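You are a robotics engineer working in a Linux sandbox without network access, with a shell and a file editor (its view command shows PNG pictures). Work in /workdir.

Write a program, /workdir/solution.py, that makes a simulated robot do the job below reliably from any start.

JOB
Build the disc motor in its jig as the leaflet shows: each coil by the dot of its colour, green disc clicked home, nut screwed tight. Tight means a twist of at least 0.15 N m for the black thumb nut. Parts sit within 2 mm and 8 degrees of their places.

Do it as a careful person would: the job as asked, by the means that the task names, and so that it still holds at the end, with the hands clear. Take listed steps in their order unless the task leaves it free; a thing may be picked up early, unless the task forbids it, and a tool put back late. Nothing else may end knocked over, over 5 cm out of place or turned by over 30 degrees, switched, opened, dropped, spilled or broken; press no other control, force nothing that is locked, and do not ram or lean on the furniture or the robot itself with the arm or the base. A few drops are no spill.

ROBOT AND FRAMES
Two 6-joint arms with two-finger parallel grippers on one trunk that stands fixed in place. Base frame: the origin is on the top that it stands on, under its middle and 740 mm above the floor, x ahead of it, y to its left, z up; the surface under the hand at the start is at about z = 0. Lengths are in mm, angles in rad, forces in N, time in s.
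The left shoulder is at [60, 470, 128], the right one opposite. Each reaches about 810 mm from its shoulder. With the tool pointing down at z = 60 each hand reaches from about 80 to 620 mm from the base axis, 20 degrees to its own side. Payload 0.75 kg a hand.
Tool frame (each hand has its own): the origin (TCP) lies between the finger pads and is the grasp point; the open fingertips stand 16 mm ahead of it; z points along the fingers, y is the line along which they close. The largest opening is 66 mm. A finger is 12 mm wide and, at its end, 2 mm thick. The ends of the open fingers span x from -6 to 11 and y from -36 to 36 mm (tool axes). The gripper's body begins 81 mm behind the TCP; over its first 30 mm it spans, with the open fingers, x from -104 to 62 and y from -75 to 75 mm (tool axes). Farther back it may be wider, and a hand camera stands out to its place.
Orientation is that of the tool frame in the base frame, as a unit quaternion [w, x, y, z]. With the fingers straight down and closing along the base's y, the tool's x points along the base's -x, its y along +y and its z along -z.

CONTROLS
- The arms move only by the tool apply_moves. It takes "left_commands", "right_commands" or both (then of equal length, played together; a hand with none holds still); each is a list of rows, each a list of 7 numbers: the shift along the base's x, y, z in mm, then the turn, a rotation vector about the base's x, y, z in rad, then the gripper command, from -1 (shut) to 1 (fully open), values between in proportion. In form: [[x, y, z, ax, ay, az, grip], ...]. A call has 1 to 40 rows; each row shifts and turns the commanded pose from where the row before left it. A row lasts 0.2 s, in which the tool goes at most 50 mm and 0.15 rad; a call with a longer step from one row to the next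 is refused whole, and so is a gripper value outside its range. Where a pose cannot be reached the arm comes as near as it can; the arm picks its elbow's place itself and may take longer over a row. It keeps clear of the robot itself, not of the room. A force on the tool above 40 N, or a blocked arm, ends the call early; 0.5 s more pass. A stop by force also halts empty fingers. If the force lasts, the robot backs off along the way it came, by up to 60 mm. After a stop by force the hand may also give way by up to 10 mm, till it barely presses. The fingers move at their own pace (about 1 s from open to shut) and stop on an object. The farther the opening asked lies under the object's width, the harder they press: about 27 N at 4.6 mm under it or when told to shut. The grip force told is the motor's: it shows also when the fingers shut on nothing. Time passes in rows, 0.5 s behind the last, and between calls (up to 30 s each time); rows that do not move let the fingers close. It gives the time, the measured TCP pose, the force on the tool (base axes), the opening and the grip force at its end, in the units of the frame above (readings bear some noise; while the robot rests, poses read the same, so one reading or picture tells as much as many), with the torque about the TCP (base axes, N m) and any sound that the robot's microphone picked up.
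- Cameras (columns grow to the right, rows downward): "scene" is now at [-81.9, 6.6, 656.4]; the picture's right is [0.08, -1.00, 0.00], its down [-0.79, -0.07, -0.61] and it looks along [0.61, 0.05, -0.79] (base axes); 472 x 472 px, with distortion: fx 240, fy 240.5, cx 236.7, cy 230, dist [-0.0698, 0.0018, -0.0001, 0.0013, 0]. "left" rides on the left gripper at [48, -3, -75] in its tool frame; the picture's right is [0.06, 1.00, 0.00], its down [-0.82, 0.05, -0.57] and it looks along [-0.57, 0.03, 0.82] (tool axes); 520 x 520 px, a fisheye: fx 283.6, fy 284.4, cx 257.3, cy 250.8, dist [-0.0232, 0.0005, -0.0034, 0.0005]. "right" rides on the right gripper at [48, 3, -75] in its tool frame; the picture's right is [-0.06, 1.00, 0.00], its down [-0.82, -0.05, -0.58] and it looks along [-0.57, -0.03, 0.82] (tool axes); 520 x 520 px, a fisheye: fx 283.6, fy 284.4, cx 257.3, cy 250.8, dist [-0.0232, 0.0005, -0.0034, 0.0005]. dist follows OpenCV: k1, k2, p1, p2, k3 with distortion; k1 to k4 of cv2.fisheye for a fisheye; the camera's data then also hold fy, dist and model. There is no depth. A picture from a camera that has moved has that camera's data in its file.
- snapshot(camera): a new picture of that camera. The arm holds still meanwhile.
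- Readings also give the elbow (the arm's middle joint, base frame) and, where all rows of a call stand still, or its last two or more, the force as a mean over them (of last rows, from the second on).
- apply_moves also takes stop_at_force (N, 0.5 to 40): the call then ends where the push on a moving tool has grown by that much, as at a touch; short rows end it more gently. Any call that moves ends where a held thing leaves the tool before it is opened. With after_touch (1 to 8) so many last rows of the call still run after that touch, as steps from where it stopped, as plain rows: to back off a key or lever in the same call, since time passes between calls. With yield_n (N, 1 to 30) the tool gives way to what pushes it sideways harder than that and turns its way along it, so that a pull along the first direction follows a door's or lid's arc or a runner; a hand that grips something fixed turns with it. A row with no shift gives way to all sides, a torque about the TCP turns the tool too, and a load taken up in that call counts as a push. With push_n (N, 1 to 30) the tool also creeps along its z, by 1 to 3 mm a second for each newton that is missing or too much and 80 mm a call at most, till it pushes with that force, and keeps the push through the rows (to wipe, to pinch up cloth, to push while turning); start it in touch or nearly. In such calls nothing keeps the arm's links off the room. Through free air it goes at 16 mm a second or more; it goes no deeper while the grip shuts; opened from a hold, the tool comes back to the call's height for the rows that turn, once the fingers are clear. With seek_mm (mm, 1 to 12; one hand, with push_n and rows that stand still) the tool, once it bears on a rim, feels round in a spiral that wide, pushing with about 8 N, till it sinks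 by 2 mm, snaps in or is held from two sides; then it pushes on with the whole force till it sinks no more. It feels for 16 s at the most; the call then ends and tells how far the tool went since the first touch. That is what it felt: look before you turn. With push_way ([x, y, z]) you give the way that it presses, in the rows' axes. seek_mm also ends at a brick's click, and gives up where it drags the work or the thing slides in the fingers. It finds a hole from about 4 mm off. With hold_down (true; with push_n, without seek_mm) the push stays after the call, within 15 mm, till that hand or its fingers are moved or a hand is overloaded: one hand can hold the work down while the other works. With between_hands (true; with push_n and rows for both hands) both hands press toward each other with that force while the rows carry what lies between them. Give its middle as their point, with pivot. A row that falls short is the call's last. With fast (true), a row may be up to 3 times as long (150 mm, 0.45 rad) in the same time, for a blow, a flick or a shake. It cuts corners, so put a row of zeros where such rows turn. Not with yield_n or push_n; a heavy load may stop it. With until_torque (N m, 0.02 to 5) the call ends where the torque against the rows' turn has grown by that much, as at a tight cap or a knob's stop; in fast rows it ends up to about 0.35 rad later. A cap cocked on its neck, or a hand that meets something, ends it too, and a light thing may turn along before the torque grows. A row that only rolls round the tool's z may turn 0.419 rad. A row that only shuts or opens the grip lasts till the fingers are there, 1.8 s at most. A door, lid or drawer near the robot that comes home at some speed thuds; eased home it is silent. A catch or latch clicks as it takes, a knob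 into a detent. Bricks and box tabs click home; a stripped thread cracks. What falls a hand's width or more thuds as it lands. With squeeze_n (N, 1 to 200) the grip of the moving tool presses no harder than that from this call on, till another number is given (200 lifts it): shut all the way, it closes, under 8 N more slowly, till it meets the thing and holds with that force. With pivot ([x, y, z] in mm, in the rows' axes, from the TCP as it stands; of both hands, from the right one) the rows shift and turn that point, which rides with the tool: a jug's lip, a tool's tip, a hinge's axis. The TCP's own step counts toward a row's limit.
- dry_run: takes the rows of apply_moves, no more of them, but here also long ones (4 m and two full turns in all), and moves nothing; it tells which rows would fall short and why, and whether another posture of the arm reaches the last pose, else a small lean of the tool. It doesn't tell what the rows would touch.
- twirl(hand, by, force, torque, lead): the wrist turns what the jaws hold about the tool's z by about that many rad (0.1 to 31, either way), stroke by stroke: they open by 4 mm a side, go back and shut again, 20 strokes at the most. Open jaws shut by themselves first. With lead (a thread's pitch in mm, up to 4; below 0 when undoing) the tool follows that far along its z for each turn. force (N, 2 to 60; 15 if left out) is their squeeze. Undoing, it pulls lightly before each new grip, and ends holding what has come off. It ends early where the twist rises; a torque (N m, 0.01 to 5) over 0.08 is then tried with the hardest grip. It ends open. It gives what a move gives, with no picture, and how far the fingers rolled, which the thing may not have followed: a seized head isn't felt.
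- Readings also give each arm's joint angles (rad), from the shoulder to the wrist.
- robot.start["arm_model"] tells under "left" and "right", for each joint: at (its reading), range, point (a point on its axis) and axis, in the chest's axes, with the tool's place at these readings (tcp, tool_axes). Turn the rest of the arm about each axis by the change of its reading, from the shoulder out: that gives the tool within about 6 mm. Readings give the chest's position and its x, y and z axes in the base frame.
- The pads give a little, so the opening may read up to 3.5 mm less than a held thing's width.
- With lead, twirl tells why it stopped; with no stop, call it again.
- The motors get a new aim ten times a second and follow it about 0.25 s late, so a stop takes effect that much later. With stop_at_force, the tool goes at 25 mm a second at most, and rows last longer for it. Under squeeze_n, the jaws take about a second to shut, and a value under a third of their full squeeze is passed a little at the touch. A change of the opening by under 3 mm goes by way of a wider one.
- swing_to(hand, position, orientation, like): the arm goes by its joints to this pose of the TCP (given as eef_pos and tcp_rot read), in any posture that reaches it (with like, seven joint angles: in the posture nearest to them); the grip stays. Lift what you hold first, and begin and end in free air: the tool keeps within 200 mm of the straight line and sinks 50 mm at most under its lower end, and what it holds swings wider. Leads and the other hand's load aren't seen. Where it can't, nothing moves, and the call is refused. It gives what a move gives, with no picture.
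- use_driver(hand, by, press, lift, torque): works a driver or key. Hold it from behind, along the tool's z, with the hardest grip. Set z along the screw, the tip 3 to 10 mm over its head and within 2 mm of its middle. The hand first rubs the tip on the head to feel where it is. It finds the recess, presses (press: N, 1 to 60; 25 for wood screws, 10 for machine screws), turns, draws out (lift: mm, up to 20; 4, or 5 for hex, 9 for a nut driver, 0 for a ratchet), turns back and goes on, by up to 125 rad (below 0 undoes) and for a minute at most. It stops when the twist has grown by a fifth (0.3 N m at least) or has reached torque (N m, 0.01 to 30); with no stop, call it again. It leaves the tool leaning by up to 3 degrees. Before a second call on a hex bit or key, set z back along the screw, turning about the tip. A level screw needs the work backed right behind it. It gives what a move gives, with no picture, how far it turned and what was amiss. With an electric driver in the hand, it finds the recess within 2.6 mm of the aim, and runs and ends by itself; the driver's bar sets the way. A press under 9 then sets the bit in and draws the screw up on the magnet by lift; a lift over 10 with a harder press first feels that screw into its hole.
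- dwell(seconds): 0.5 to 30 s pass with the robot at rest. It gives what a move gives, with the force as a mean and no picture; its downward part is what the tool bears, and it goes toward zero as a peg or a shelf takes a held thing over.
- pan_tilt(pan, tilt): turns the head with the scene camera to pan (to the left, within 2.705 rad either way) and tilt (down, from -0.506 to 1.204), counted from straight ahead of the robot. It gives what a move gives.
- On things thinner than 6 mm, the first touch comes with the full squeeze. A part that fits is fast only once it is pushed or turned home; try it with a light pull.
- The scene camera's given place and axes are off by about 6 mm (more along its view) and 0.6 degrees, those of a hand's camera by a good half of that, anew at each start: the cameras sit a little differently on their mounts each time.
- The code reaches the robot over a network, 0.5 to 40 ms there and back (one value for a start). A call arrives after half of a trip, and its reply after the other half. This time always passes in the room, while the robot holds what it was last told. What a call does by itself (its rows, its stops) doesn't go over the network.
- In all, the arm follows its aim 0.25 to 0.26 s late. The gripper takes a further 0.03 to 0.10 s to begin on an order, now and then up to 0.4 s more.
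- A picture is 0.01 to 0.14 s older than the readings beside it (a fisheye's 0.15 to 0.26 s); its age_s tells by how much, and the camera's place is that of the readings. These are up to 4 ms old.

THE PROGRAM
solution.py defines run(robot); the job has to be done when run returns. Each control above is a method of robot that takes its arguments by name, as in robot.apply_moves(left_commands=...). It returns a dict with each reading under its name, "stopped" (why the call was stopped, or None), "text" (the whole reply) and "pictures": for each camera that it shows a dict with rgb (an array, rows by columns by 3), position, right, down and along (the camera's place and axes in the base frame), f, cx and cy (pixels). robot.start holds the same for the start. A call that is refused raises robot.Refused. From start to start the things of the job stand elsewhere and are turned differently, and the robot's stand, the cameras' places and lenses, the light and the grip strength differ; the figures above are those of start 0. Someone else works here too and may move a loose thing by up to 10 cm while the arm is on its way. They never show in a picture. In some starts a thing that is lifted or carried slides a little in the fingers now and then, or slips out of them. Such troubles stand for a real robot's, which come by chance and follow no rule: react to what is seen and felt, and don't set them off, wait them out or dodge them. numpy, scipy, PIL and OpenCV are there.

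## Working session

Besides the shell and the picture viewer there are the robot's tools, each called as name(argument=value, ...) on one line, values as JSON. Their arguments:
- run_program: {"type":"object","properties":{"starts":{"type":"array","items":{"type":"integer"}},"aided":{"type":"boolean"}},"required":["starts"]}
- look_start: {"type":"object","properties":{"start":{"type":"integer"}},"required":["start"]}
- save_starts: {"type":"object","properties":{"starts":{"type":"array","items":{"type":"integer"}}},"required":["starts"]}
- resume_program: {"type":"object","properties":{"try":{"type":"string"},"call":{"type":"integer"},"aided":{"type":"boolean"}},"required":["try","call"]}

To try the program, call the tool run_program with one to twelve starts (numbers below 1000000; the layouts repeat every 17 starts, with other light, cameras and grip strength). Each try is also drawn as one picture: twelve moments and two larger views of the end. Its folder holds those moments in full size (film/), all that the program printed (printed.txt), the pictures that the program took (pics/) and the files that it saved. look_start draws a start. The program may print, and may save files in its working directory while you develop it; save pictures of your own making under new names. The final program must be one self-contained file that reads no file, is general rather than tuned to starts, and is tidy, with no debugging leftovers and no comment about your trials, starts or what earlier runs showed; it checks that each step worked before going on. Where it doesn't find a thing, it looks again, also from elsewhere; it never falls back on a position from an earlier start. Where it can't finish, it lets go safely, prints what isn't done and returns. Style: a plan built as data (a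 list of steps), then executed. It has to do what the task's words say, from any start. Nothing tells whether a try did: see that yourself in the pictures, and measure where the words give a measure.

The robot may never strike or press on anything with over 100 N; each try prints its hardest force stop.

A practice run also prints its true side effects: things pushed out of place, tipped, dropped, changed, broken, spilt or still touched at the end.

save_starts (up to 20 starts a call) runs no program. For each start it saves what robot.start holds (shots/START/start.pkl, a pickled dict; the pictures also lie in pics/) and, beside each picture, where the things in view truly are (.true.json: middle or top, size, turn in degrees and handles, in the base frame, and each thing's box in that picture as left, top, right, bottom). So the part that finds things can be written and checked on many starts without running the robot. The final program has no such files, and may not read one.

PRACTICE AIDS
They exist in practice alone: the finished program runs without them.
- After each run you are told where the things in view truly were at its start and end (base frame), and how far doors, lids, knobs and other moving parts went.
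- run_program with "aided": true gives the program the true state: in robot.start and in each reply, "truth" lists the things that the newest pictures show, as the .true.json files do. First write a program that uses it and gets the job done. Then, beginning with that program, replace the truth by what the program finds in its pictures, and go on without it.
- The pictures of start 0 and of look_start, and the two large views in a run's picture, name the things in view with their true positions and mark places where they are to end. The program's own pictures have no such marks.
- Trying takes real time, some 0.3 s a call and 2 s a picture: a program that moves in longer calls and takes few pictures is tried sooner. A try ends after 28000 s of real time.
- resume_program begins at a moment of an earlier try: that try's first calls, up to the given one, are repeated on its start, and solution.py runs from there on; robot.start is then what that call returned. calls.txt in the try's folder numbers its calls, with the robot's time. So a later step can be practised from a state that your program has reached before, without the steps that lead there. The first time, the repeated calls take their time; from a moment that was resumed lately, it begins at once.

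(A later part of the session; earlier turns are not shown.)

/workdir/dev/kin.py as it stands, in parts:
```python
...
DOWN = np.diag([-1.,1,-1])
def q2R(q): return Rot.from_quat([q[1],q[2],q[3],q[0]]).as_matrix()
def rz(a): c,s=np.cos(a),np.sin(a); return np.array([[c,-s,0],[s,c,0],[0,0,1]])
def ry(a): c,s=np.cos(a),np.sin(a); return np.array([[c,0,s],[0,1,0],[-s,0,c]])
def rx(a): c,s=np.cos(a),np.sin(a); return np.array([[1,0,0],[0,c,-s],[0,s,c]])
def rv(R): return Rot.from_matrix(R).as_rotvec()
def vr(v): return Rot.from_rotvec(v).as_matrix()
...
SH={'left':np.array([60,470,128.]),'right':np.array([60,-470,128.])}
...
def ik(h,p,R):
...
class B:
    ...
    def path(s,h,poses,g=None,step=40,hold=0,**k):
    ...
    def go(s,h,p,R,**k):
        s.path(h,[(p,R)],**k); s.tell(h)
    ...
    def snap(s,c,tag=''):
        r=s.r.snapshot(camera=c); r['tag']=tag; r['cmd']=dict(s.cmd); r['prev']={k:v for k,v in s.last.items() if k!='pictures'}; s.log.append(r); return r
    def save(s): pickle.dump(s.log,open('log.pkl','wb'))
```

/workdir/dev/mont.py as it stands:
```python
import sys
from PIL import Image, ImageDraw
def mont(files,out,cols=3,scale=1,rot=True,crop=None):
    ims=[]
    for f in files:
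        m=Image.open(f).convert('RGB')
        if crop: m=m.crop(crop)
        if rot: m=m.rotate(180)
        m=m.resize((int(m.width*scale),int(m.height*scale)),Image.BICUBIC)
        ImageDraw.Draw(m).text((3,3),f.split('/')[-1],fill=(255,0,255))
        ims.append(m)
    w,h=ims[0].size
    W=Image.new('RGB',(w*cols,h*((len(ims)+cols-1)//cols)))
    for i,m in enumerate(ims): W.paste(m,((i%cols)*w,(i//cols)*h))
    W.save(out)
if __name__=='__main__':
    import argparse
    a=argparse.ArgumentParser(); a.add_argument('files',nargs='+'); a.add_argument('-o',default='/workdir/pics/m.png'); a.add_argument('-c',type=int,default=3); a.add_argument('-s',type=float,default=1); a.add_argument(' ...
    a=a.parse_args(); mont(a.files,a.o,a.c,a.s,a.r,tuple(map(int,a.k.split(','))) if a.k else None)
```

run_program(starts=[0], aided=true)

```text
start 0: the program ran to its end; ended at 189 s after 251 calls; force stops 0; side effects: none; picture: runs/004_start0/film.png
truly, at the start (base frame, mm): red motor coil middle [470.0, 120.0, 25.0], turned 106.0 degrees; yellow motor coil middle [316.0, 190.0, 25.0], turned -45.0 degrees; blue motor coil middle [359.0, 145.0, 25.0], turned -90.0 degrees; red motor coil middle [359.0, 205.0, 25.0], turned -90.0 degrees; yellow motor coil middle [261.0, 52.0, 25.0], turned -68.0 degrees; blue motor coil middle [403.0, 206.0, 25.0], turned -55.0 degrees; steel thrust bearing middle [248.0, 160.0, 20.0], turned -72.0 degrees; motor rotor middle [452.0, -204.0, 32.0], turned -172.0 degrees; brass collar middle [508.0, 195.0, 11.0], turned 18.0 degrees; green contact disc middle [251.0, -198.0, 22.0], turned -105.0 degrees; black thumb nut middle [452.0, 278.0, 22.0], turned -38.0 degrees; grey work shirt middle [338.0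, -421.0, 46.0], its own corners (two of the hem, then the upper outer ends) [[433.0, -463.0, 2.0], [404.0, -445.0, 2.0], [435.0, -382.0, 31.0], [433.0, -394.0, 4.0]], the middle of its top edge [280.0, -399.0, 80.0], 12% lying open; blue work shirt middle [326.0, 488.0, 44.0], its own corners (two of the hem, then the upper outer ends) [[233.0, 480.0, 3.0], [336.0, 505.0, 2.0], [245.0, 364.0, 12.0], [258.0, 547.0, 1.0]], the middle of its top edge [434.0, 456.0, 5.0], 12% lying open; motor stator middle [359.0, 25.0, 58.0], turned -90.0 degrees; motor board middle [359.0, 25.0, 12.0], turned -90.0 degrees; motor leaflet middle [629.0, 25.0, 133.0], turned -90.0 degrees
truly, at the end (base frame, mm): red motor coil middle [470.0, 120.0, 25.0], turned 106.0 degrees; yellow motor coil middle [316.0, 190.0, 25.0], turned -45.0 degrees; blue motor coil middle [359.0, 145.0, 25.0], turned -90.0 degrees; red motor coil middle [359.0, 205.0, 25.0], turned -90.0 degrees; yellow motor coil middle [261.0, 52.0, 25.0], turned -68.0 degrees; blue motor coil middle [403.0, 206.0, 25.0], turned -55.0 degrees; steel thrust bearing middle [248.0, 160.0, 20.0], turned -72.0 degrees; motor rotor middle [452.0, -204.0, 32.0], turned -172.0 degrees; brass collar middle [508.0, 195.0, 11.0], turned 18.0 degrees; green contact disc middle [251.0, -198.0, 22.0], turned -105.0 degrees; black thumb nut middle [452.0, 278.0, 22.0], turned -38.0 degrees; motor stator middle [359.0, 25.0, 58.0], turned -90.0 degrees; motor board middle [359.0, 25.0, 12.0], turned -90.0 degrees; grey work shirt middle [338.0, -421.0, 46.0], its own corners (two of the hem, then the upper outer ends) [[433.0, -463.0, 2.0], [404.0, -445.0, 2.0], [435.0, -382.0, 31.0], [433.0, -394.0, 4.0]], the middle of its top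 edge [280.0, -399.0, 80.0], 12% lying open; motor leaflet middle [629.0, 25.0, 133.0], turned -90.0 degrees; blue work shirt middle [326.0, 488.0, 44.0], its own corners (two of the hem, then the upper outer ends) [[233.0, 480.0, 3.0], [336.0, 505.0, 2.0], [245.0, 364.0, 12.0], [258.0, 547.0, 1.0]], the middle of its top edge [434.0, 456.0, 5.0], 12% lying open
 l [359. 100. 140.] err [-2.7  6.9 -3.6] dq [  6 -13  35  -5  -5  -1]  [-2.8, 4.2, -1.3]
0 4.3 4.4 1.8 1.8 2.9 3.1 6.2 7.6 7.7 10.6 12.6 16.7 17.7 17.7 18.0 20.9 22.0 25.6 28.4 28.7 33.6 33.0 33.0 32.5 32.5 32.5 32.4 29.6 27.8 25.6 24.3 23.4 22.8 20.7 18.6 16.1 13.0 12.3 9.6 7.9 6.4 5.6 4.2 1.9 0.3 -3.1 -6.7 -8.2 -11.2 -12.8
 l [352.29  94.68 140.  ] err [ 0.81  2.92 -3.  ] dq [ 8 -1 12 -7 -4  2]  [0.4, -1.2, 0.2]
1 6.6 6.6 6.8 8.3 11.8 12.9 13.1 13.6 15.1 25.0 26.7 27.6 27.6 28.3 28.7 30.0 38.7 38.7 38.9 39.8 40.2 40.4 40.8 41.2 41.2 41.0 41.0 40.8 40.6 39.5 39.6 39.6 38.7 38.5 37.8 37.9 37.4 35.1 30.9 30.5 24.9 23.4 19.9 19.6 19.4 14.6 12.3 11.9 11.0 7.0
 l [358.82 100.23 148.56] err [ -2.42   0.77 -11.96] dq [  1  19  12 -10  -2   6]  [3.0, -3.9, -0.7]
2 6.4 6.8 8.6 8.9 10.6 11.1 14.7 14.9 17.2 17.6 20.3 21.0 24.8 28.8 30.7 32.1 34.8 38.8 39.9 43.8 45.1 45.8 46.6 46.6 47.3 47.3 46.3 45.8 42.1 38.9 38.5 31.4 30.7 31.2 30.3 29.9 27.1 25.3 22.4 18.9 16.3 15.7 10.5 7.8 7.0 5.3 4.5 2.8 2.0 -2.0
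 l [361.65  96.72 145.4 ] err [-2.55  2.28 -5.1 ] dq [  3   1  16 -10   0   4]  [-2.8, 4.1, -0.4]
3 -2.3 -2.0 -2.1 -1.7 -1.1 5.0 6.5 6.9 6.9 14.7 15.0 15.2 15.2 15.2 24.8 24.4 25.1 27.3 27.7 27.3 34.7 34.9 33.8 33.8 33.8 28.4 28.4 21.0 21.5 21.5 21.5 21.5 14.9 14.5 7.6 7.6 7.7 0.4 0.4 0.4 -2.4 -2.7 -2.6 -2.6 -8.1 -8.5 -8.5 -19.9 -16.4 -16.4
 l [356.23  97.75 140.03] err [-0.83  1.55 -4.03] dq [ 3  3  9 -6 -2  6]  [-0.1, -0.8, 0.6]
4 15.5 15.2 15.2 13.8 13.8 14.2 14.2 25.1 26.5 26.5 25.8 30.2 30.2 30.9 33.0 33.7 38.2 45.2 45.2 48.4 48.0 48.0 48.0 51.9 51.5 50.8 50.1 49.7 33.9 33.9 33.9 32.8 30.7 30.4 30.1 27.6 21.4 19.2 15.8 16.2 13.0 13.0 12.0 10.2 6.6 6.2 3.4 3.4 2.7 0.6
 l [361.26  97.2  140.03] err [-2.46  2.8  -4.03] dq [  3   3  10 -10   7   6]  [-3.7, 3.6, -2.4]
```

```bash
cd /workdir; cat dev/kin.py > solution.py; cat >> solution.py <<'EOF'
def view(h,t,dist,yaw,tilt,side=0):
    # TCP 'dist' short of the target along the camera's line of sight through the TCP
    az=np.arctan2(*(np.array(t)-SH[h])[1::-1])
    R=rz(az+yaw*D)@rx(side*D)@ry(-tilt*D)@DOWN
    los=R@np.array([-48,0,91.]); los/=np.linalg.norm(los)
    return np.array(t)-los*dist,R
def run(robot):
    b=B(robot); S=[359,25,25]
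    def do(h,L):
        for a in L:
            p,R=view(h,*a)
            q=ik(h,p,R)
            if q is None or q[4]>2.15 or abs(q[5])>3: print('skip',a); continue
            p0,R0=b.cmd[h]; z=max(p0[2],p[2],150)
            b.path(h,[([*p0[:2],z],R0),([*p[:2],z],R),(p,R)],hold=2)
            if b.last['stopped']: print(b.last['stopped'])
            b.snap(h,str(a))
    V=[(S,200,0,0),(S,130,40,0),(S,130,-40,0),(S,125,90,-15),(S,125,130,-25),(S,180,60,20),(S,180,0,20),(S,125,-80,-15),(S,125,0,0,20),(S,125,0,0,-20),(S,280,0,0)]
    do('left',V)
    do('left',[([359,145,34],30,60,0),([261,52,25],50,0,35),([261,52,25],50,-45,35),([248,160,20],50,0,35),([248,160,24],30,60,-10),([452,278,22],50,0,35),([452,278,29],30,0,0),([508,195,12],50,-60,20),([508,195,12],45,0,0),([359,25,80],45,0,40),([359,25,35],75,20,40),([300,200,0],200,0,0)])
    b.go('left',[300,350,250],DOWN)
    b.go('right',[330,-150,220],DOWN)
    do('right',V)
    do('right',[([251,-198,28],40,0,-10),([251,-198,20],70,0,35),([452,-204,49],45,0,-10),([452,-204,30],75,0,35),([300,-200,0],200,0,0)])
    b.save()
EOF
```

```text
(no output)
```

run_program(starts=[0], aided=true)

```text
start 0: the program ran to its end; ended at 126 s after 76 calls; force stops 0; side effects: none; picture: runs/005_start0/film.png
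truly, at the start (base frame, mm): red motor coil middle [470.0, 120.0, 25.0], turned 106.0 degrees; yellow motor coil middle [316.0, 190.0, 25.0], turned -45.0 degrees; blue motor coil middle [359.0, 145.0, 25.0], turned -90.0 degrees; red motor coil middle [359.0, 205.0, 25.0], turned -90.0 degrees; yellow motor coil middle [261.0, 52.0, 25.0], turned -68.0 degrees; blue motor coil middle [403.0, 206.0, 25.0], turned -55.0 degrees; steel thrust bearing middle [248.0, 160.0, 20.0], turned -72.0 degrees; motor rotor middle [452.0, -204.0, 32.0], turned -172.0 degrees; brass collar middle [508.0, 195.0, 11.0], turned 18.0 degrees; green contact disc middle [251.0, -198.0, 22.0], turned -105.0 degrees; black thumb nut middle [452.0, 278.0, 22.0], turned -38.0 degrees; grey work shirt middle [338.0, -421.0, 46.0], its own corners (two of the hem, then the upper outer ends) [[433.0, -463.0, 2.0], [404.0, -445.0, 2.0], [435.0, -382.0, 31.0], [433.0, -394.0, 4.0]], the middle of its top edge [280.0, -399.0, 80.0], 12% lying open; blue work shirt middle [326.0, 488.0, 44.0], its own corners (two of the hem, then the upper outer ends) [[233.0, 480.0, 3.0], [336.0, 505.0, 2.0], [245.0, 364.0, 12.0], [258.0, 547.0, 1.0]], the middle of its top edge [434.0, 456.0, 5.0], 12% lying open; motor stator middle [359.0, 25.0, 58.0], turned -90.0 degrees; motor board middle [359.0, 25.0, 12.0], turned -90.0 degrees; motor leaflet middle [629.0, 25.0, 133.0], turned -90.0 degrees
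truly, at the end (base frame, mm): red motor coil middle [470.0, 120.0, 25.0], turned 106.0 degrees; yellow motor coil middle [316.0, 190.0, 25.0], turned -45.0 degrees; blue motor coil middle [359.0, 145.0, 25.0], turned -90.0 degrees; red motor coil middle [359.0, 205.0, 25.0], turned -90.0 degrees; yellow motor coil middle [261.0, 52.0, 25.0], turned -68.0 degrees; blue motor coil middle [403.0, 206.0, 25.0], turned -55.0 degrees; steel thrust bearing middle [248.0, 160.0, 20.0], turned -72.0 degrees; motor rotor middle [458.0, -202.0, 32.0], turned -172.0 degrees; brass collar middle [508.0, 195.0, 11.0], turned 18.0 degrees; green contact disc middle [257.0, -196.0, 22.0], turned -103.0 degrees; black thumb nut middle [452.0, 278.0, 22.0], turned -37.0 degrees; blue work shirt middle [326.0, 488.0, 44.0], its own corners (two of the hem, then the upper outer ends) [[233.0, 480.0, 3.0], [336.0, 505.0, 2.0], [245.0, 364.0, 12.0], [258.0, 547.0, 1.0]], the middle of its top edge [434.0, 456.0, 5.0], 12% lying open; grey work shirt middle [338.0, -421.0, 46.0], its own corners (two of the hem, then the upper outer ends) [[433.0, -463.0, 2.0], [404.0, -445.0, 2.0], [435.0, -382.0, 31.0], [433.0, -394.0, 4.0]], the middle of its top edge [280.0, -399.0, 80.0], 12% lying open; motor stator middle [359.0, 25.0, 58.0], turned -90.0 degrees; motor board middle [359.0, 25.0, 12.0], turned -90.0 degrees; motor leaflet middle [629.0, 25.0, 133.0], turned -90.0 degrees
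 l [300. 350. 250.] err [-1.5 -1.4 -2.3] dq [-5  1  7 -3 -2  5]  [-3.0, 0.6, -2.4]
 r [ 330. -150.  220.] err [-0.7 -2.9 -2.4] dq [  3  -2  12 -12   0  -3]  [-3.4, -3.3, -2.0]
skip ([359, 25, 25], 125, 90, -15)
skip ([359, 25, 25], 125, -80, -15)
```

```bash
cd /workdir; python3 - <<'EOF'
import pickle
L=pickle.load(open('runs/005_start0/log.pkl','rb'))
for i,r in enumerate(L):
    t=r['truth']
    if i==0: print(type(t), str(t)[:300])
    th=t if isinstance(t,list) else t['things']
    print(i,r['tag'],list(r['pictures']),[(x['centre']) for x in th if 'rotor' in x['name'] or 'disc' in x['name']])
EOF
ls runs/005_start0/pics/*.png | xargs -n1 basename | tr '\n' ' '
```

```text
<class 'list'> [{'name': 'red motor coil', 'centre': [470.0, 120.0, 25.0], 'size': [26.0, 24.0, 19.0], 'yaw': 106.0, 'tilt': 0, 'foot_top_z': [15.0, 34.0]}, {'name': 'yellow motor coil', 'centre': [316.0, 190.0, 25.0], 'size': [26.0, 24.0, 19.0], 'yaw': -45.0, 'tilt': 0, 'foot_top_z': [15.0, 34.0]}, {'name': 'blue
0 ([359, 25, 25], 200, 0, 0) ['left'] [[452.0, -204.0, 32.0], [251.0, -198.0, 22.0]]
1 ([359, 25, 25], 130, 40, 0) ['left'] [[452.0, -204.0, 32.0], [251.0, -198.0, 22.0]]
2 ([359, 25, 25], 130, -40, 0) ['left'] [[452.0, -204.0, 32.0], [251.0, -198.0, 22.0]]
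3 ([359, 25, 25], 125, 90, -15) ['left'] [[452.0, -204.0, 32.0], [251.0, -198.0, 22.0]]
4 ([359, 25, 25], 125, 130, -25) ['left'] [[452.0, -204.0, 32.0], [251.0, -198.0, 22.0]]
5 ([359, 25, 25], 180, 60, 20) ['left'] [[452.0, -204.0, 32.0], [251.0, -198.0, 22.0]]
6 ([359, 25, 25], 180, 0, 20) ['left'] [[452.0, -204.0, 32.0], [251.0, -198.0, 22.0]]
7 ([359, 25, 25], 125, -80, -15) ['left'] [[452.0, -204.0, 32.0], [251.0, -198.0, 22.0]]
8 ([359, 25, 25], 125, 0, 0, 20) ['left'] [[452.0, -204.0, 32.0], [251.0, -198.0, 22.0]]
9 ([359, 25, 25], 125, 0, 0, -20) ['left'] [[452.0, -204.0, 32.0], [251.0, -198.0, 22.0]]
10 ([359, 25, 25], 280, 0, 0) ['left'] [[452.0, -204.0, 32.0], [251.0, -198.0, 22.0]]
11 ([359, 145, 34], 30, 60, 0) ['left'] [[452.0, -204.0, 32.0], [251.0, -198.0, 22.0]]
12 ([261, 52, 25], 50, 0, 35) ['left'] [[452.0, -204.0, 32.0], [251.0, -198.0, 22.0]]
13 ([261, 52, 25], 50, -45, 35) ['left'] [[452.0, -204.0, 32.0], [251.0, -198.0, 22.0]]
14 ([248, 160, 20], 50, 0, 35) ['left'] [[452.0, -204.0, 32.0], [251.0, -198.0, 22.0]]
15 ([248, 160, 24], 30, 60, -10) ['left'] [[452.0, -204.0, 32.0], [251.0, -198.0, 22.0]]
16 ([452, 278, 22], 50, 0, 35) ['left'] [[452.0, -204.0, 32.0], [251.0, -198.0, 22.0]]
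17 ([452, 278, 29], 30, 0, 0) ['left'] [[452.0, -204.0, 32.0], [251.0, -198.0, 22.0]]
18 ([508, 195, 12], 50, -60, 20) ['left'] [[452.0, -204.0, 32.0], [251.0, -198.0, 22.0]]
19 ([508, 195, 12], 45, 0, 0) ['left'] [[452.0, -204.0, 32.0], [251.0, -198.0, 22.0]]
20 ([359, 25, 80], 45, 0, 40) ['left'] [[452.0, -204.0, 32.0], [251.0, -198.0, 22.0]]
21 ([359, 25, 35], 75, 20, 40) ['left'] [[452.0, -204.0, 32.0], [251.0, -198.0, 22.0]]
22 ([300, 200, 0], 200, 0, 0) ['left'] [[452.0, -204.0, 32.0], [251.0, -198.0, 22.0]]
23 ([359, 25, 25], 200, 0, 0) ['right'] [[452.0, -204.0, 32.0], [251.0, -198.0, 22.0]]
24 ([359, 25, 25], 130, 40, 0) ['right'] [[452.0, -204.0, 32.0], [251.0, -198.0, 22.0]]
25 ([359, 25, 25], 130, -40, 0) ['right'] [[452.0, -204.0, 32.0], [251.0, -198.0, 22.0]]
26 ([359, 25, 25], 125, 130, -25) ['right'] [[452.0, -204.0, 32.0], [251.0, -198.0, 22.0]]
27 ([359, 25, 25], 180, 60, 20) ['right'] [[452.0, -204.0, 32.0], [251.0, -198.0, 22.0]]
28 ([359, 25, 25], 180, 0, 20) ['right'] [[452.0, -204.0, 32.0], [251.0, -198.0, 22.0]]
29 ([359, 25, 25], 125, 0, 0, 20) ['right'] [[452.0, -204.0, 32.0], [251.0, -198.0, 22.0]]
30 ([359, 25, 25], 125, 0, 0, -20) ['right'] [[452.0, -204.0, 32.0], [251.0, -198.0, 22.0]]
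31 ([359, 25, 25], 280, 0, 0) ['right'] [[452.0, -204.0, 32.0], [251.0, -198.0, 22.0]]
32 ([251, -198, 28], 40, 0, -10) ['right'] [[452.0, -204.0, 32.0], [251.0, -198.0, 22.0]]
33 ([251, -198, 20], 70, 0, 35) ['right'] [[452.0, -204.0, 32.0], [257.0, -196.0, 22.0]]
34 ([452, -204, 49], 45, 0, -10) ['right'] [[452.0, -204.0, 32.0], [257.0, -196.0, 22.0]]
35 ([452, -204, 30], 75, 0, 35) ['right'] [[458.0, -202.0, 32.0], [257.0, -196.0, 22.0]]
36 ([300, -200, 0], 200, 0, 0) ['right'] [[458.0, -202.0, 32.0], [257.0, -196.0, 22.0]]
000_left.png 000_right.png 000_scene.png 002_left.png 005_left.png 007_left.png 010_left.png 012_left.png 015_left.png 017_left.png 020_left.png 022_left.png 025_left.png 027_left.png 030_left.png 032_left.png 035_left.png 037_left.png 040_left.png 042_left.png 045_left.png 047_left.png 050_left.png 052_left.png 055_left.png 057_left.png 062_right.png 065_right.png 067_right.png 070_right.png 072_right.png 075_right.png 077_right.png 079_right.png 082_right.png 084_right.png 087_right.png 089_right.png 092_right.png 094_right.png 
```

```bash
cd /workdir; P=runs/005_start0/pics; python3 dev/mont.py -r -c 4 -s 2.5 -k 180,135,340,295 $P/0{30,32,35,37,40,42,45,47,50}_left.png -o pics/m1.png;  python3 dev/mont.py -r -c 3 -s 1.7 -k 110,70,410,370 $P/0{52,55}_left.png $P/0{84,87,89,92}_right.png -o pics/m2.png
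```

```text
(no output)
```

View /workdir/pics/m1.png

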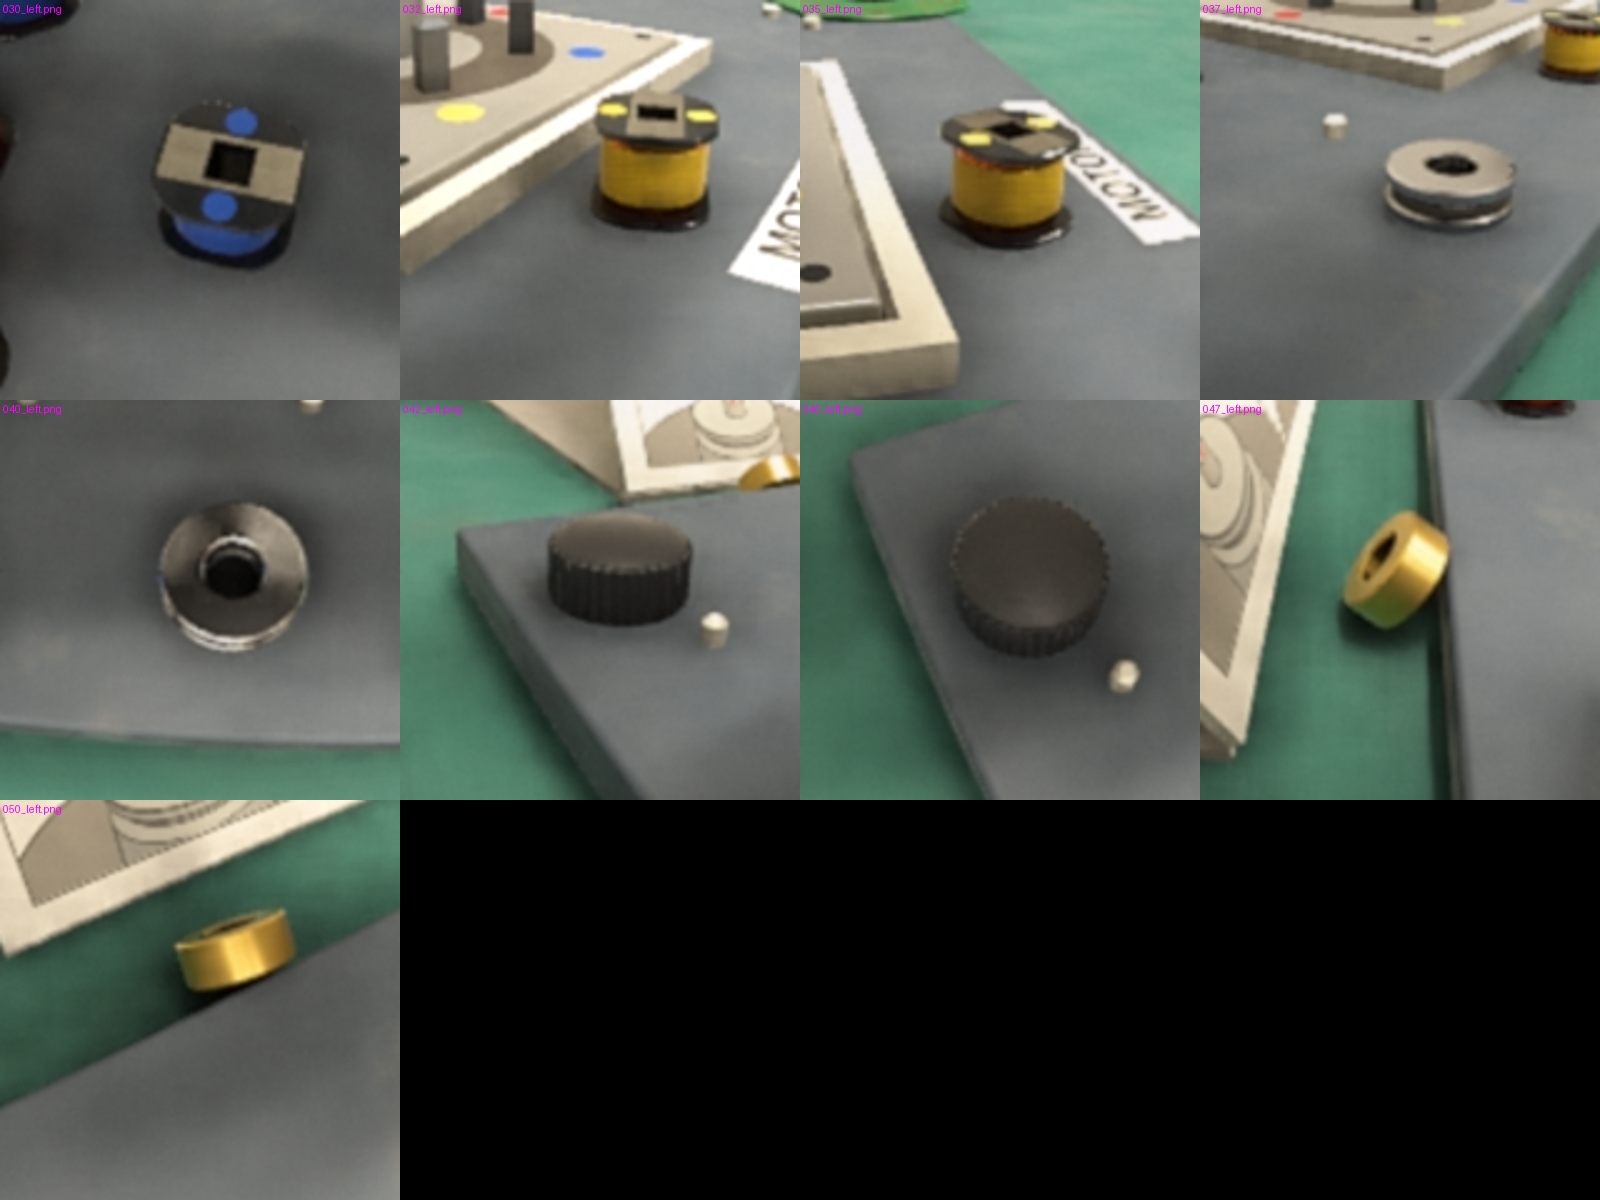

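View /workdir/pics/m2.png

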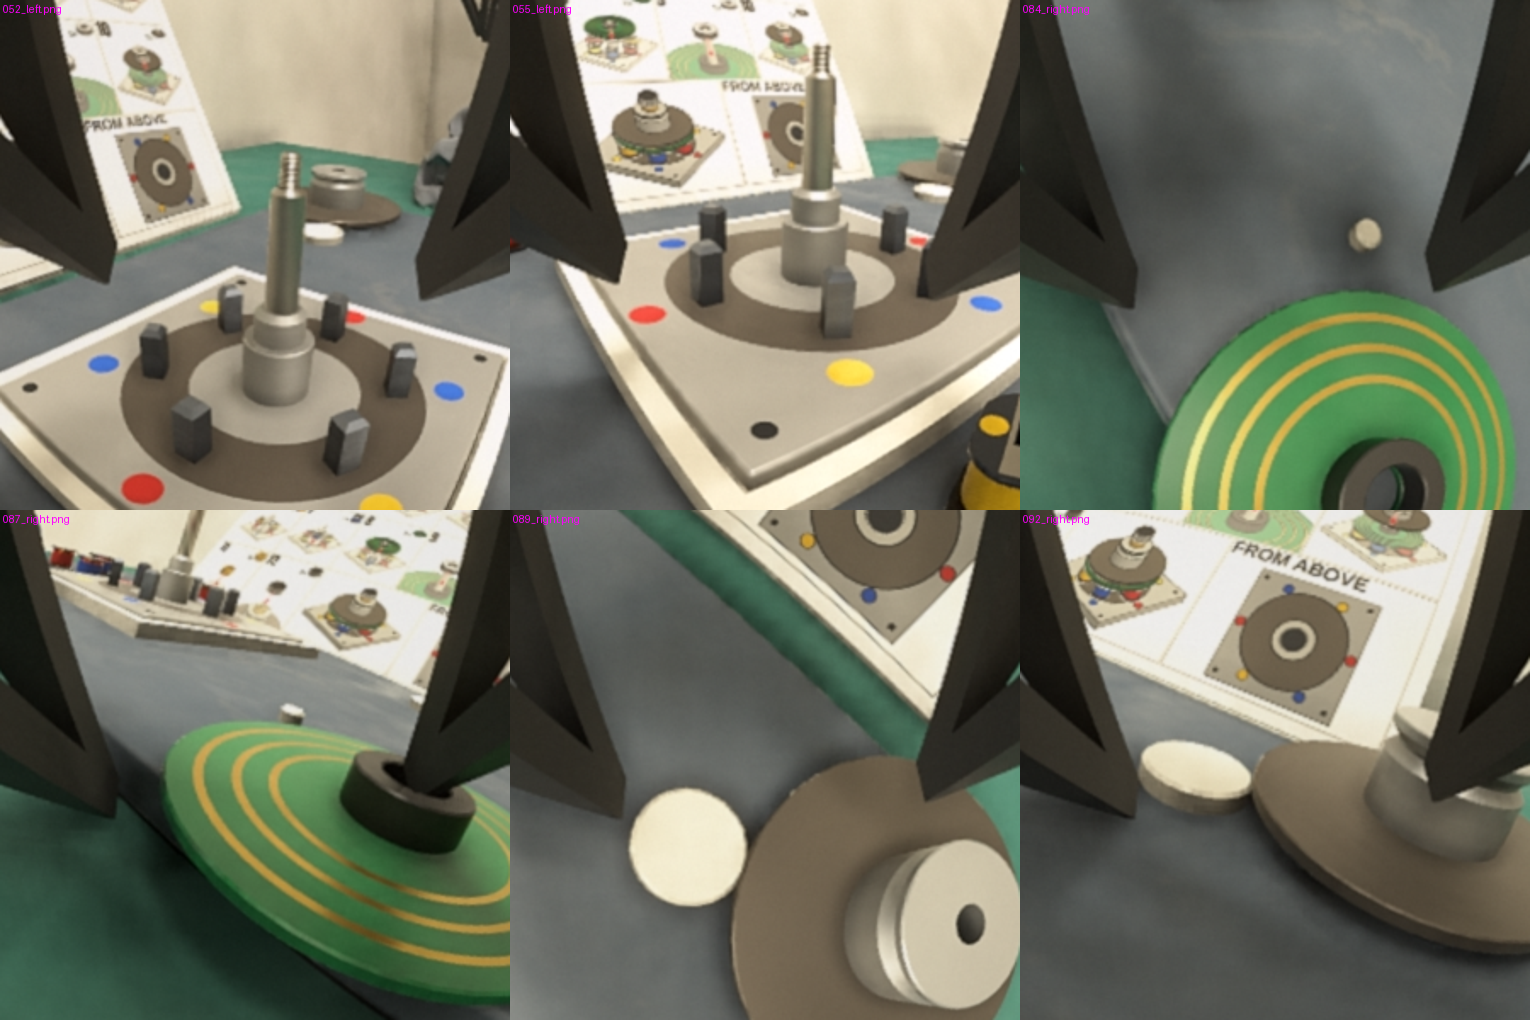

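```bash
cd /workdir/dev; cat > cam.py <<'EOF'
from kin import *
class Cam:
    def __init__(s,pic):
        s.rgb=pic['rgb']; s.p=np.array(pic['position'],float)
        M=np.array([pic['right'],pic['down'],pic['along']],float).T
        u,_,v=np.linalg.svd(M); s.R=u@v
        s.f=np.array([pic['f'],pic['fy']]); s.c=np.array([pic['cx'],pic['cy']]); s.k=np.array(pic['dist']); s.fish=pic['model']=='fisheye'
    def projc(s,X):
        r=np.hypot(X[...,0],X[...,1])+1e-12; t=np.arctan2(r,X[...,2]); t2=t*t; k=s.k
        td=t*(1+t2*(k[0]+t2*(k[1]+t2*(k[2]+t2*k[3]))))
        return X[...,:2]*(td/r)[...,None]*s.f+s.c
    def proj(s,X): return s.projc((np.asarray(X,float)-s.p)@s.R)
    def rayc(s,uv):
        x=(np.asarray(uv,float)-s.c)/s.f; td=np.linalg.norm(x,axis=-1)+1e-12; t=td.copy(); k=s.k
        for _ in range(8):
            t2=t*t; t=td/(1+t2*(k[0]+t2*(k[1]+t2*(k[2]+t2*k[3]))))
        return np.concatenate([x*(np.sin(t)/td)[...,None],np.cos(t)[...,None]],-1)
    def hit(s,uv,z):
        d=s.rayc(uv)@s.R.T
        return s.p+d*((z-s.p[2])/d[...,2])[...,None]
    def ortho(s,c,z,half,res):
        g=np.arange(-half,half+res/2,res); X,Y=np.meshgrid(-g,-g,indexing='ij')
        uv=s.proj(np.stack([X+c[0],Y+c[1],X*0+z],-1)).astype(np.float32)
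        return cv2.remap(s.rgb,uv[...,0],uv[...,1],cv2.INTER_CUBIC)
def tile(ims,cols,out):
    h=max(m.shape[0] for m in ims); w=max(m.shape[1] for m in ims)
    W=np.zeros((h*((len(ims)+cols-1)//cols),w*cols,3),np.uint8)
    for i,m in enumerate(ims):
        if m.ndim==2: m=np.repeat(m[...,None],3,2)
        W[i//cols*h:i//cols*h+m.shape[0],i%cols*w:i%cols*w+m.shape[1]]=m
    cv2.imwrite(out,W[...,::-1])
EOF
python3 - <<'EOF'
from cam import *
L=pickle.load(open('../runs/005_start0/log.pkl','rb'))
ims=[]
for i,r in enumerate(L):
    h=list(r['pictures'])[0]; p,R=r['cmd'][h]; pv=r['prev']; c=Cam(r['pictures'][h]); Rr=q2R(pv[h+'_tcp_rot'])
    if i%2==0 or i>22: print(i,h,np.array(pv[h+'_eef_pos'])-p,rv(Rr@R.T)/D,(c.p-pv[h+'_eef_pos'])@Rr, rv(Rr.T@c.R)/D)
    if r['tag'].startswith('([359, 25, 25]'): ims.append(c.ortho([359,25],24,90,0.75))
tile(ims,5,'../pics/m1.png')
EOF
```

```text
0 left [ 2.44  0.35 -9.1 ] [0.49 1.17 0.56] [ 48.89  -2.61 -74.08] [-28.1  -26.45  83.6 ]
2 left [-0.95 -0.31  0.62] [-0.03  0.89  0.03] [ 49.    -3.16 -73.87] [-28.04 -26.45  83.61]
4 left [ -1.1   -2.11 -13.35] [ 2.36  0.23 -0.52] [ 46.38  -2.48 -74.5 ] [-28.13 -26.43  83.58]
6 left [-0.32 -0.9  -2.99] [ 0.45  0.81 -0.38] [ 49.58  -2.3  -74.18] [-28.15 -26.47  83.66]
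8 left [ 2.51  1.38 -8.89] [ 0.58  1.06 -0.53] [ 48.84  -2.71 -73.81] [-27.98 -26.42  83.66]
10 left [ 5.66 -2.83 -5.66] [0.33 0.86 0.05] [ 48.77  -2.38 -73.74] [-28.09 -26.41  83.65]
12 left [3.27 1.02 1.65] [-0.32  0.47  0.19] [ 49.44  -2.71 -74.53] [-28.17 -26.43  83.66]
14 left [4.56 1.97 6.35] [-0.7   0.11 -0.  ] [ 48.98  -2.44 -74.55] [-28.04 -26.41  83.62]
16 left [ 0.24 -1.46  3.25] [-0.74  0.01 -0.44] [ 48.99  -1.72 -74.51] [-28.05 -26.48  83.66]
18 left [-2.5  -1.23 -0.18] [-0.35  1.13 -0.47] [ 48.97  -3.25 -74.25] [-27.97 -26.36  83.59]
20 left [ 1.64  0.41 -0.2 ] [-0.42  0.48 -0.09] [ 49.2   -2.43 -74.43] [-28.01 -26.5   83.56]
22 left [ 0.19 -3.04  0.2 ] [-0.42  0.19 -0.2 ] [ 48.9   -2.11 -73.85] [-28.05 -26.41  83.64]
23 right [ 2.54 -0.73  0.5 ] [ 0.26  0.01 -0.56] [ 48.19   2.35 -74.87] [-26.95 -28.45  90.26]
24 right [ -1.05   0.03 -13.58] [-0.85  1.48 -0.27] [ 48.43   2.81 -74.64] [-26.92 -28.44  90.16]
25 right [ 2.39 -0.19 -5.18] [-0.74 -0.47  0.02] [ 47.3    2.28 -74.71] [-26.84 -28.54  90.19]
26 right [ -1.26   0.06 -17.05] [-2.08  2.17 -0.24] [ 48.58   3.21 -74.3 ] [-26.96 -28.55  90.22]
27 right [ -0.39  -0.6  -13.49] [-0.54  2.24  0.42] [ 48.51   2.79 -75.02] [-26.78 -28.59  90.18]
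28 right [ 1.06 -3.04 -4.89] [-0.48  0.31 -0.07] [ 48.08   2.18 -74.64] [-26.85 -28.55  90.25]
29 right [-0.92 -2.03  0.41] [ 0.27 -0.36 -0.35] [ 47.78   2.2  -74.95] [-26.79 -28.55  90.26]
30 right [ 0.12 -0.73  0.31] [0.23 0.   0.6 ] [ 48.03   2.37 -74.29] [-26.84 -28.52  90.15]
31 right [  6.14  80.22 -40.86] [-10.85 -17.09   0.4 ] [ 48.14   1.91 -74.43] [-26.96 -28.47  90.27]
32 right [  2.73  80.01 -23.48] [-10.58 -16.15   4.05] [ 48.05   2.36 -74.31] [-26.86 -28.54  90.15]
33 right [  6.38  77.96 -23.49] [ -8.21 -14.14 -11.33] [ 47.63   2.33 -74.67] [-26.81 -28.58  90.23]
34 right [  3.99  79.13 -33.64] [-16.04 -11.48   4.12] [ 47.81   2.18 -74.31] [-26.92 -28.53  90.16]
35 right [  8.3   79.86 -20.67] [-12.59 -10.73 -11.3 ] [ 47.9    2.22 -74.47] [-26.89 -28.53  90.21]
36 right [  6.49  75.54 -38.  ] [-13.82 -14.79  -0.03] [ 47.87   2.42 -74.11] [-26.82 -28.46  90.24]
```

View /workdir/pics/m1.png

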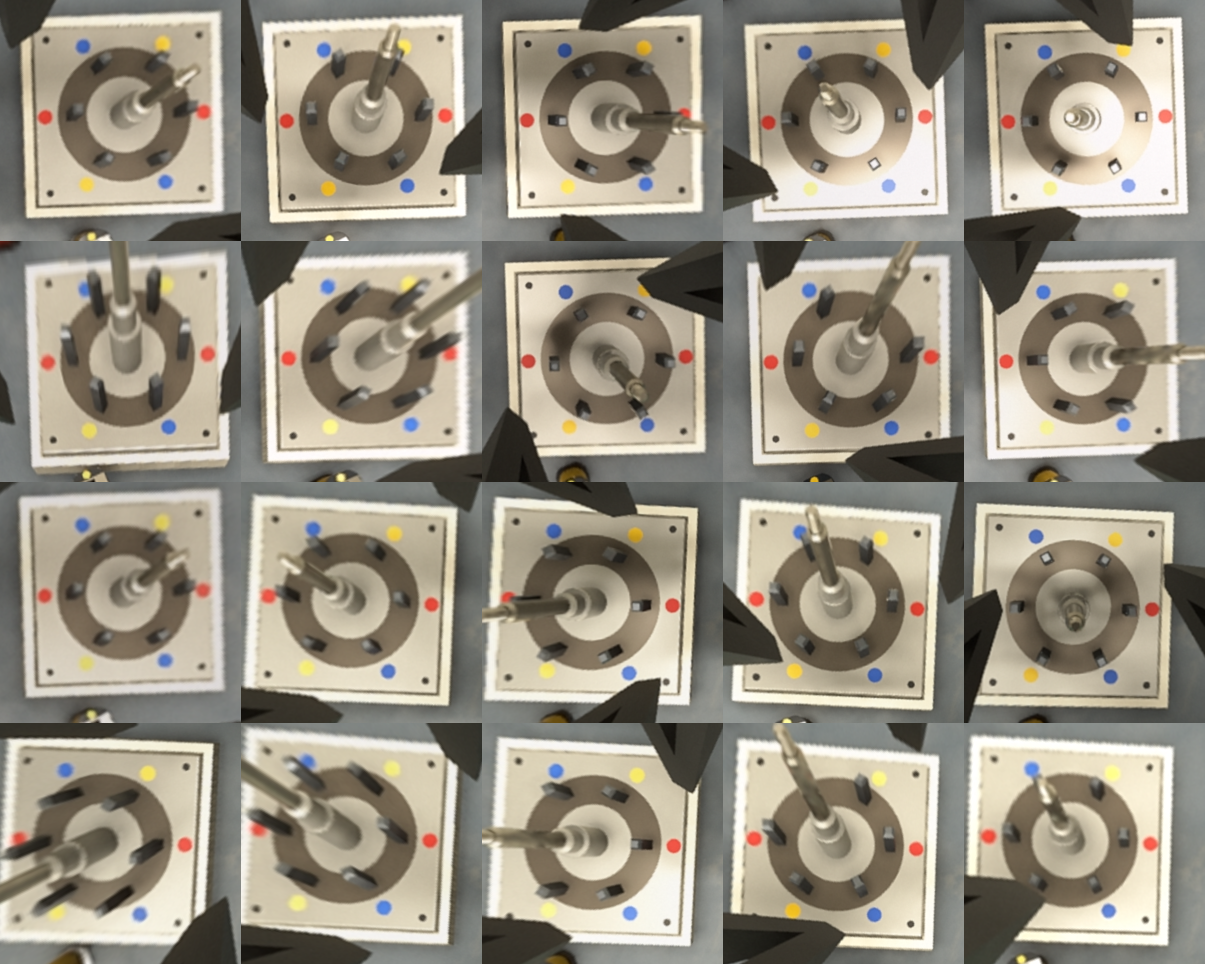

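```bash
cd /workdir/dev; cat > a2.py <<'EOF'
from cam import *
from scipy.optimize import least_squares
L=pickle.load(open('../runs/005_start0/log.pkl','rb'))
S=np.array([359,25,0.]); Z=23
def model(rd=59,hh=57):
    return np.array([[rd*np.cos(a*D),rd*np.sin(a*D),Z] for a in range(-90,270,60)]+[[hh*a,hh*b,Z] for a in(1,-1) for b in (1,-1)])+S
def feats(c,win):
    out=[]
    for k,P in enumerate(model()):
        res=0.25; o=c.ortho(P,Z,win+8,res).astype(np.float32)+8; R,G,Bl=np.log(o).transpose(2,0,1)
        if k<6: f=[R-G,G-Bl,Bl-R][k%3]; r=5
        else: f=-G; r=2.7
        n=int(7/res); g=np.hypot(*np.mgrid[-n:n+1,-n:n+1])*res
        T=np.clip((r-g)/0.8+.5,0,1).astype(np.float32); M=(g<r+2).astype(np.float32)
        m=cv2.matchTemplate(f.astype(np.float32),T,cv2.TM_CCOEFF_NORMED,mask=M); m=np.nan_to_num(m,posinf=0,neginf=0)
        i,j=np.unravel_index(m.argmax(),m.shape)
        if m[i,j]<0.88 or min(i,j)==0 or max(i,j)==m.shape[0]-1: continue
        di=(m[i-1,j]-m[i+1,j])/2/(m[i-1,j]+m[i+1,j]-2*m[i,j]); dj=(m[i,j-1]-m[i,j+1])/2/(m[i,j-1]+m[i,j+1]-2*m[i,j])
        h=(m.shape[0]-1)/2
        out.append((k,c.proj(P+[-(i+di-h)*res,-(j+dj-h)*res,0])))
    return out
def pnp(c,F,M):
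    p0,R0=c.p.copy(),c.R.copy(); idx=[k for k,_ in F]; uv=np.array([u for _,u in F])
    def f(x):
        c.p=p0+x[:3]; c.R=vr(x[3:]/100)@R0
        return (c.proj(M[idx])-uv).ravel()
    s=least_squares(f,np.zeros(6),loss='soft_l1',f_scale=0.3); r=f(s.x); return np.sqrt(np.mean(r**2))
res=[]
for i,r in enumerate(L):
    if not r['tag'].startswith('([359, 25,') and i not in(22,36): continue
    h=list(r['pictures'])[0]; c=Cam(r['pictures'][h]); p0,R0=c.p.copy(),c.R.copy()
    F=feats(c,14)
    if len(F)<4: print(i,'few');continue
    pnp(c,F,model()); F=feats(c,3); e=pnp(c,F,model())
    tcp=np.array(r['prev'][h+'_eef_pos']); 
    print(i,h,len(F),round(e,2),'dcam',c.p-p0,'rot',rv(c.R@R0.T)/D,'dtcp',c.p+c.R@R0.T@(tcp-p0)-tcp)
    res.append((i,h,c,F,p0,R0))
for rd in (58,58.5,59,59.5,60): print(rd,np.mean([pnp(c,F,model(rd)) for i,h,c,F,*_ in res]))
[pnp(c,F,model()) for i,h,c,F,*_ in res]
pickle.dump(res,open('pnp0.pkl','wb'))
EOF
python3 a2.py
```

```text
0 left 10 0.08 dcam [ 5.15  5.17 -0.56] rot [-0.05  1.22 -1.92] dtcp [ 2.26  4.21 -1.1 ]
1 left 9 0.13 dcam [3.43 5.72 0.05] rot [ 0.21  1.04 -1.85] dtcp [ 1.68  4.48 -0.84]
2 left 9 0.12 dcam [ 6.14  2.87 -1.13] rot [-0.19  1.37 -1.85] dtcp [ 2.8   2.78 -0.85]
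3 left 8 0.1 dcam [1.32 3.8  0.56] rot [ 0.03  0.92 -2.15] dtcp [0.65 3.05 0.23]
4 left 10 0.14 dcam [ 0.01  1.77 -0.31] rot [-0.01  0.51 -2.02] dtcp [-0.25  1.75 -0.32]
5 left 8 0.09 dcam [ 3.51  5.91 -0.16] rot [ 1.34  1.03 -1.3 ] dtcp [ 2.72  5.56 -1.24]
6 left 8 0.1 dcam [ 4.36  4.71 -2.59] rot [ 0.25  0.54 -1.51] dtcp [ 2.3   3.89 -3.23]
7 left 7 0.14 dcam [ 7.5   1.06 -2.18] rot [ 0.3   2.25 -1.68] dtcp [ 3.65  2.13 -1.43]
8 left 7 0.12 dcam [5.56 5.8  0.3 ] rot [ 0.57  1.42 -1.48] dtcp [ 3.17  5.27 -1.13]
9 left 8 0.11 dcam [ 4.36  4.06 -1.09] rot [-0.99  0.73 -1.87] dtcp [ 1.69  2.64 -0.22]
10 left 10 0.08 dcam [ 5.35  6.3  -1.46] rot [-0.2   1.16 -2.08] dtcp [ 2.42  5.07 -1.86]
20 left 7 0.16 dcam [ 5.15  4.49 -2.34] rot [ 0.66 -0.05 -1.1 ] dtcp [ 3.82  3.85 -3.11]
21 left 6 0.1 dcam [ 6.9   5.89 -1.89] rot [ 1.21 -0.48 -0.32] dtcp [ 6.84  6.02 -2.33]
22 left 5 0.07 dcam [ 4.77  4.6  -1.06] rot [-0.14  1.31 -1.86] dtcp [ 1.9   3.37 -1.7 ]
23 right 10 0.07 dcam [ 2.24  0.64 -1.15] rot [-2.16 -0.56  2.32] dtcp [ 1.39 -1.11 -2.37]
24 right 8 0.13 dcam [ 3.05 -0.03 -0.5 ] rot [-1.77 -0.43  2.41] dtcp [ 1.68 -2.67 -1.96]
25 right 9 0.14 dcam [ 2.93 -0.63 -2.31] rot [-2.24 -0.3   2.35] dtcp [ 2.84 -1.66 -2.53]
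26 right 9 0.14 dcam [ 0.47  0.03 -2.3 ] rot [-2.18 -0.78  2.05] dtcp [ 1.8  -3.86 -2.36]
27 right 8 0.08 dcam [ 2.7  -0.51 -0.96] rot [-1.08 -0.64  2.56] dtcp [ 0.55 -3.11 -2.52]
28 right 8 0.06 dcam [ 2.26 -1.9  -1.68] rot [-2.48 -1.06  2.37] dtcp [ 0.86 -2.74 -3.52]
29 right 7 0.1 dcam [ 3.16 -0.81 -0.81] rot [-1.37 -0.6   2.62] dtcp [ 1.5  -2.32 -2.03]
30 right 8 0.12 dcam [ 2.02  0.37 -1.03] rot [-2.81 -0.56  1.91] dtcp [ 1.8  -1.42 -1.87]
31 right 8 0.07 dcam [-0.91  0.   -3.3 ] rot [-2.6  -0.41  1.54] dtcp [-1.11 -1.89 -4.13]
36 few
58 0.5746231053340933
58.5 0.3253045427337199
59 0.1067005576173351
59.5 0.14325548978104613
60 0.3664992646760821
```

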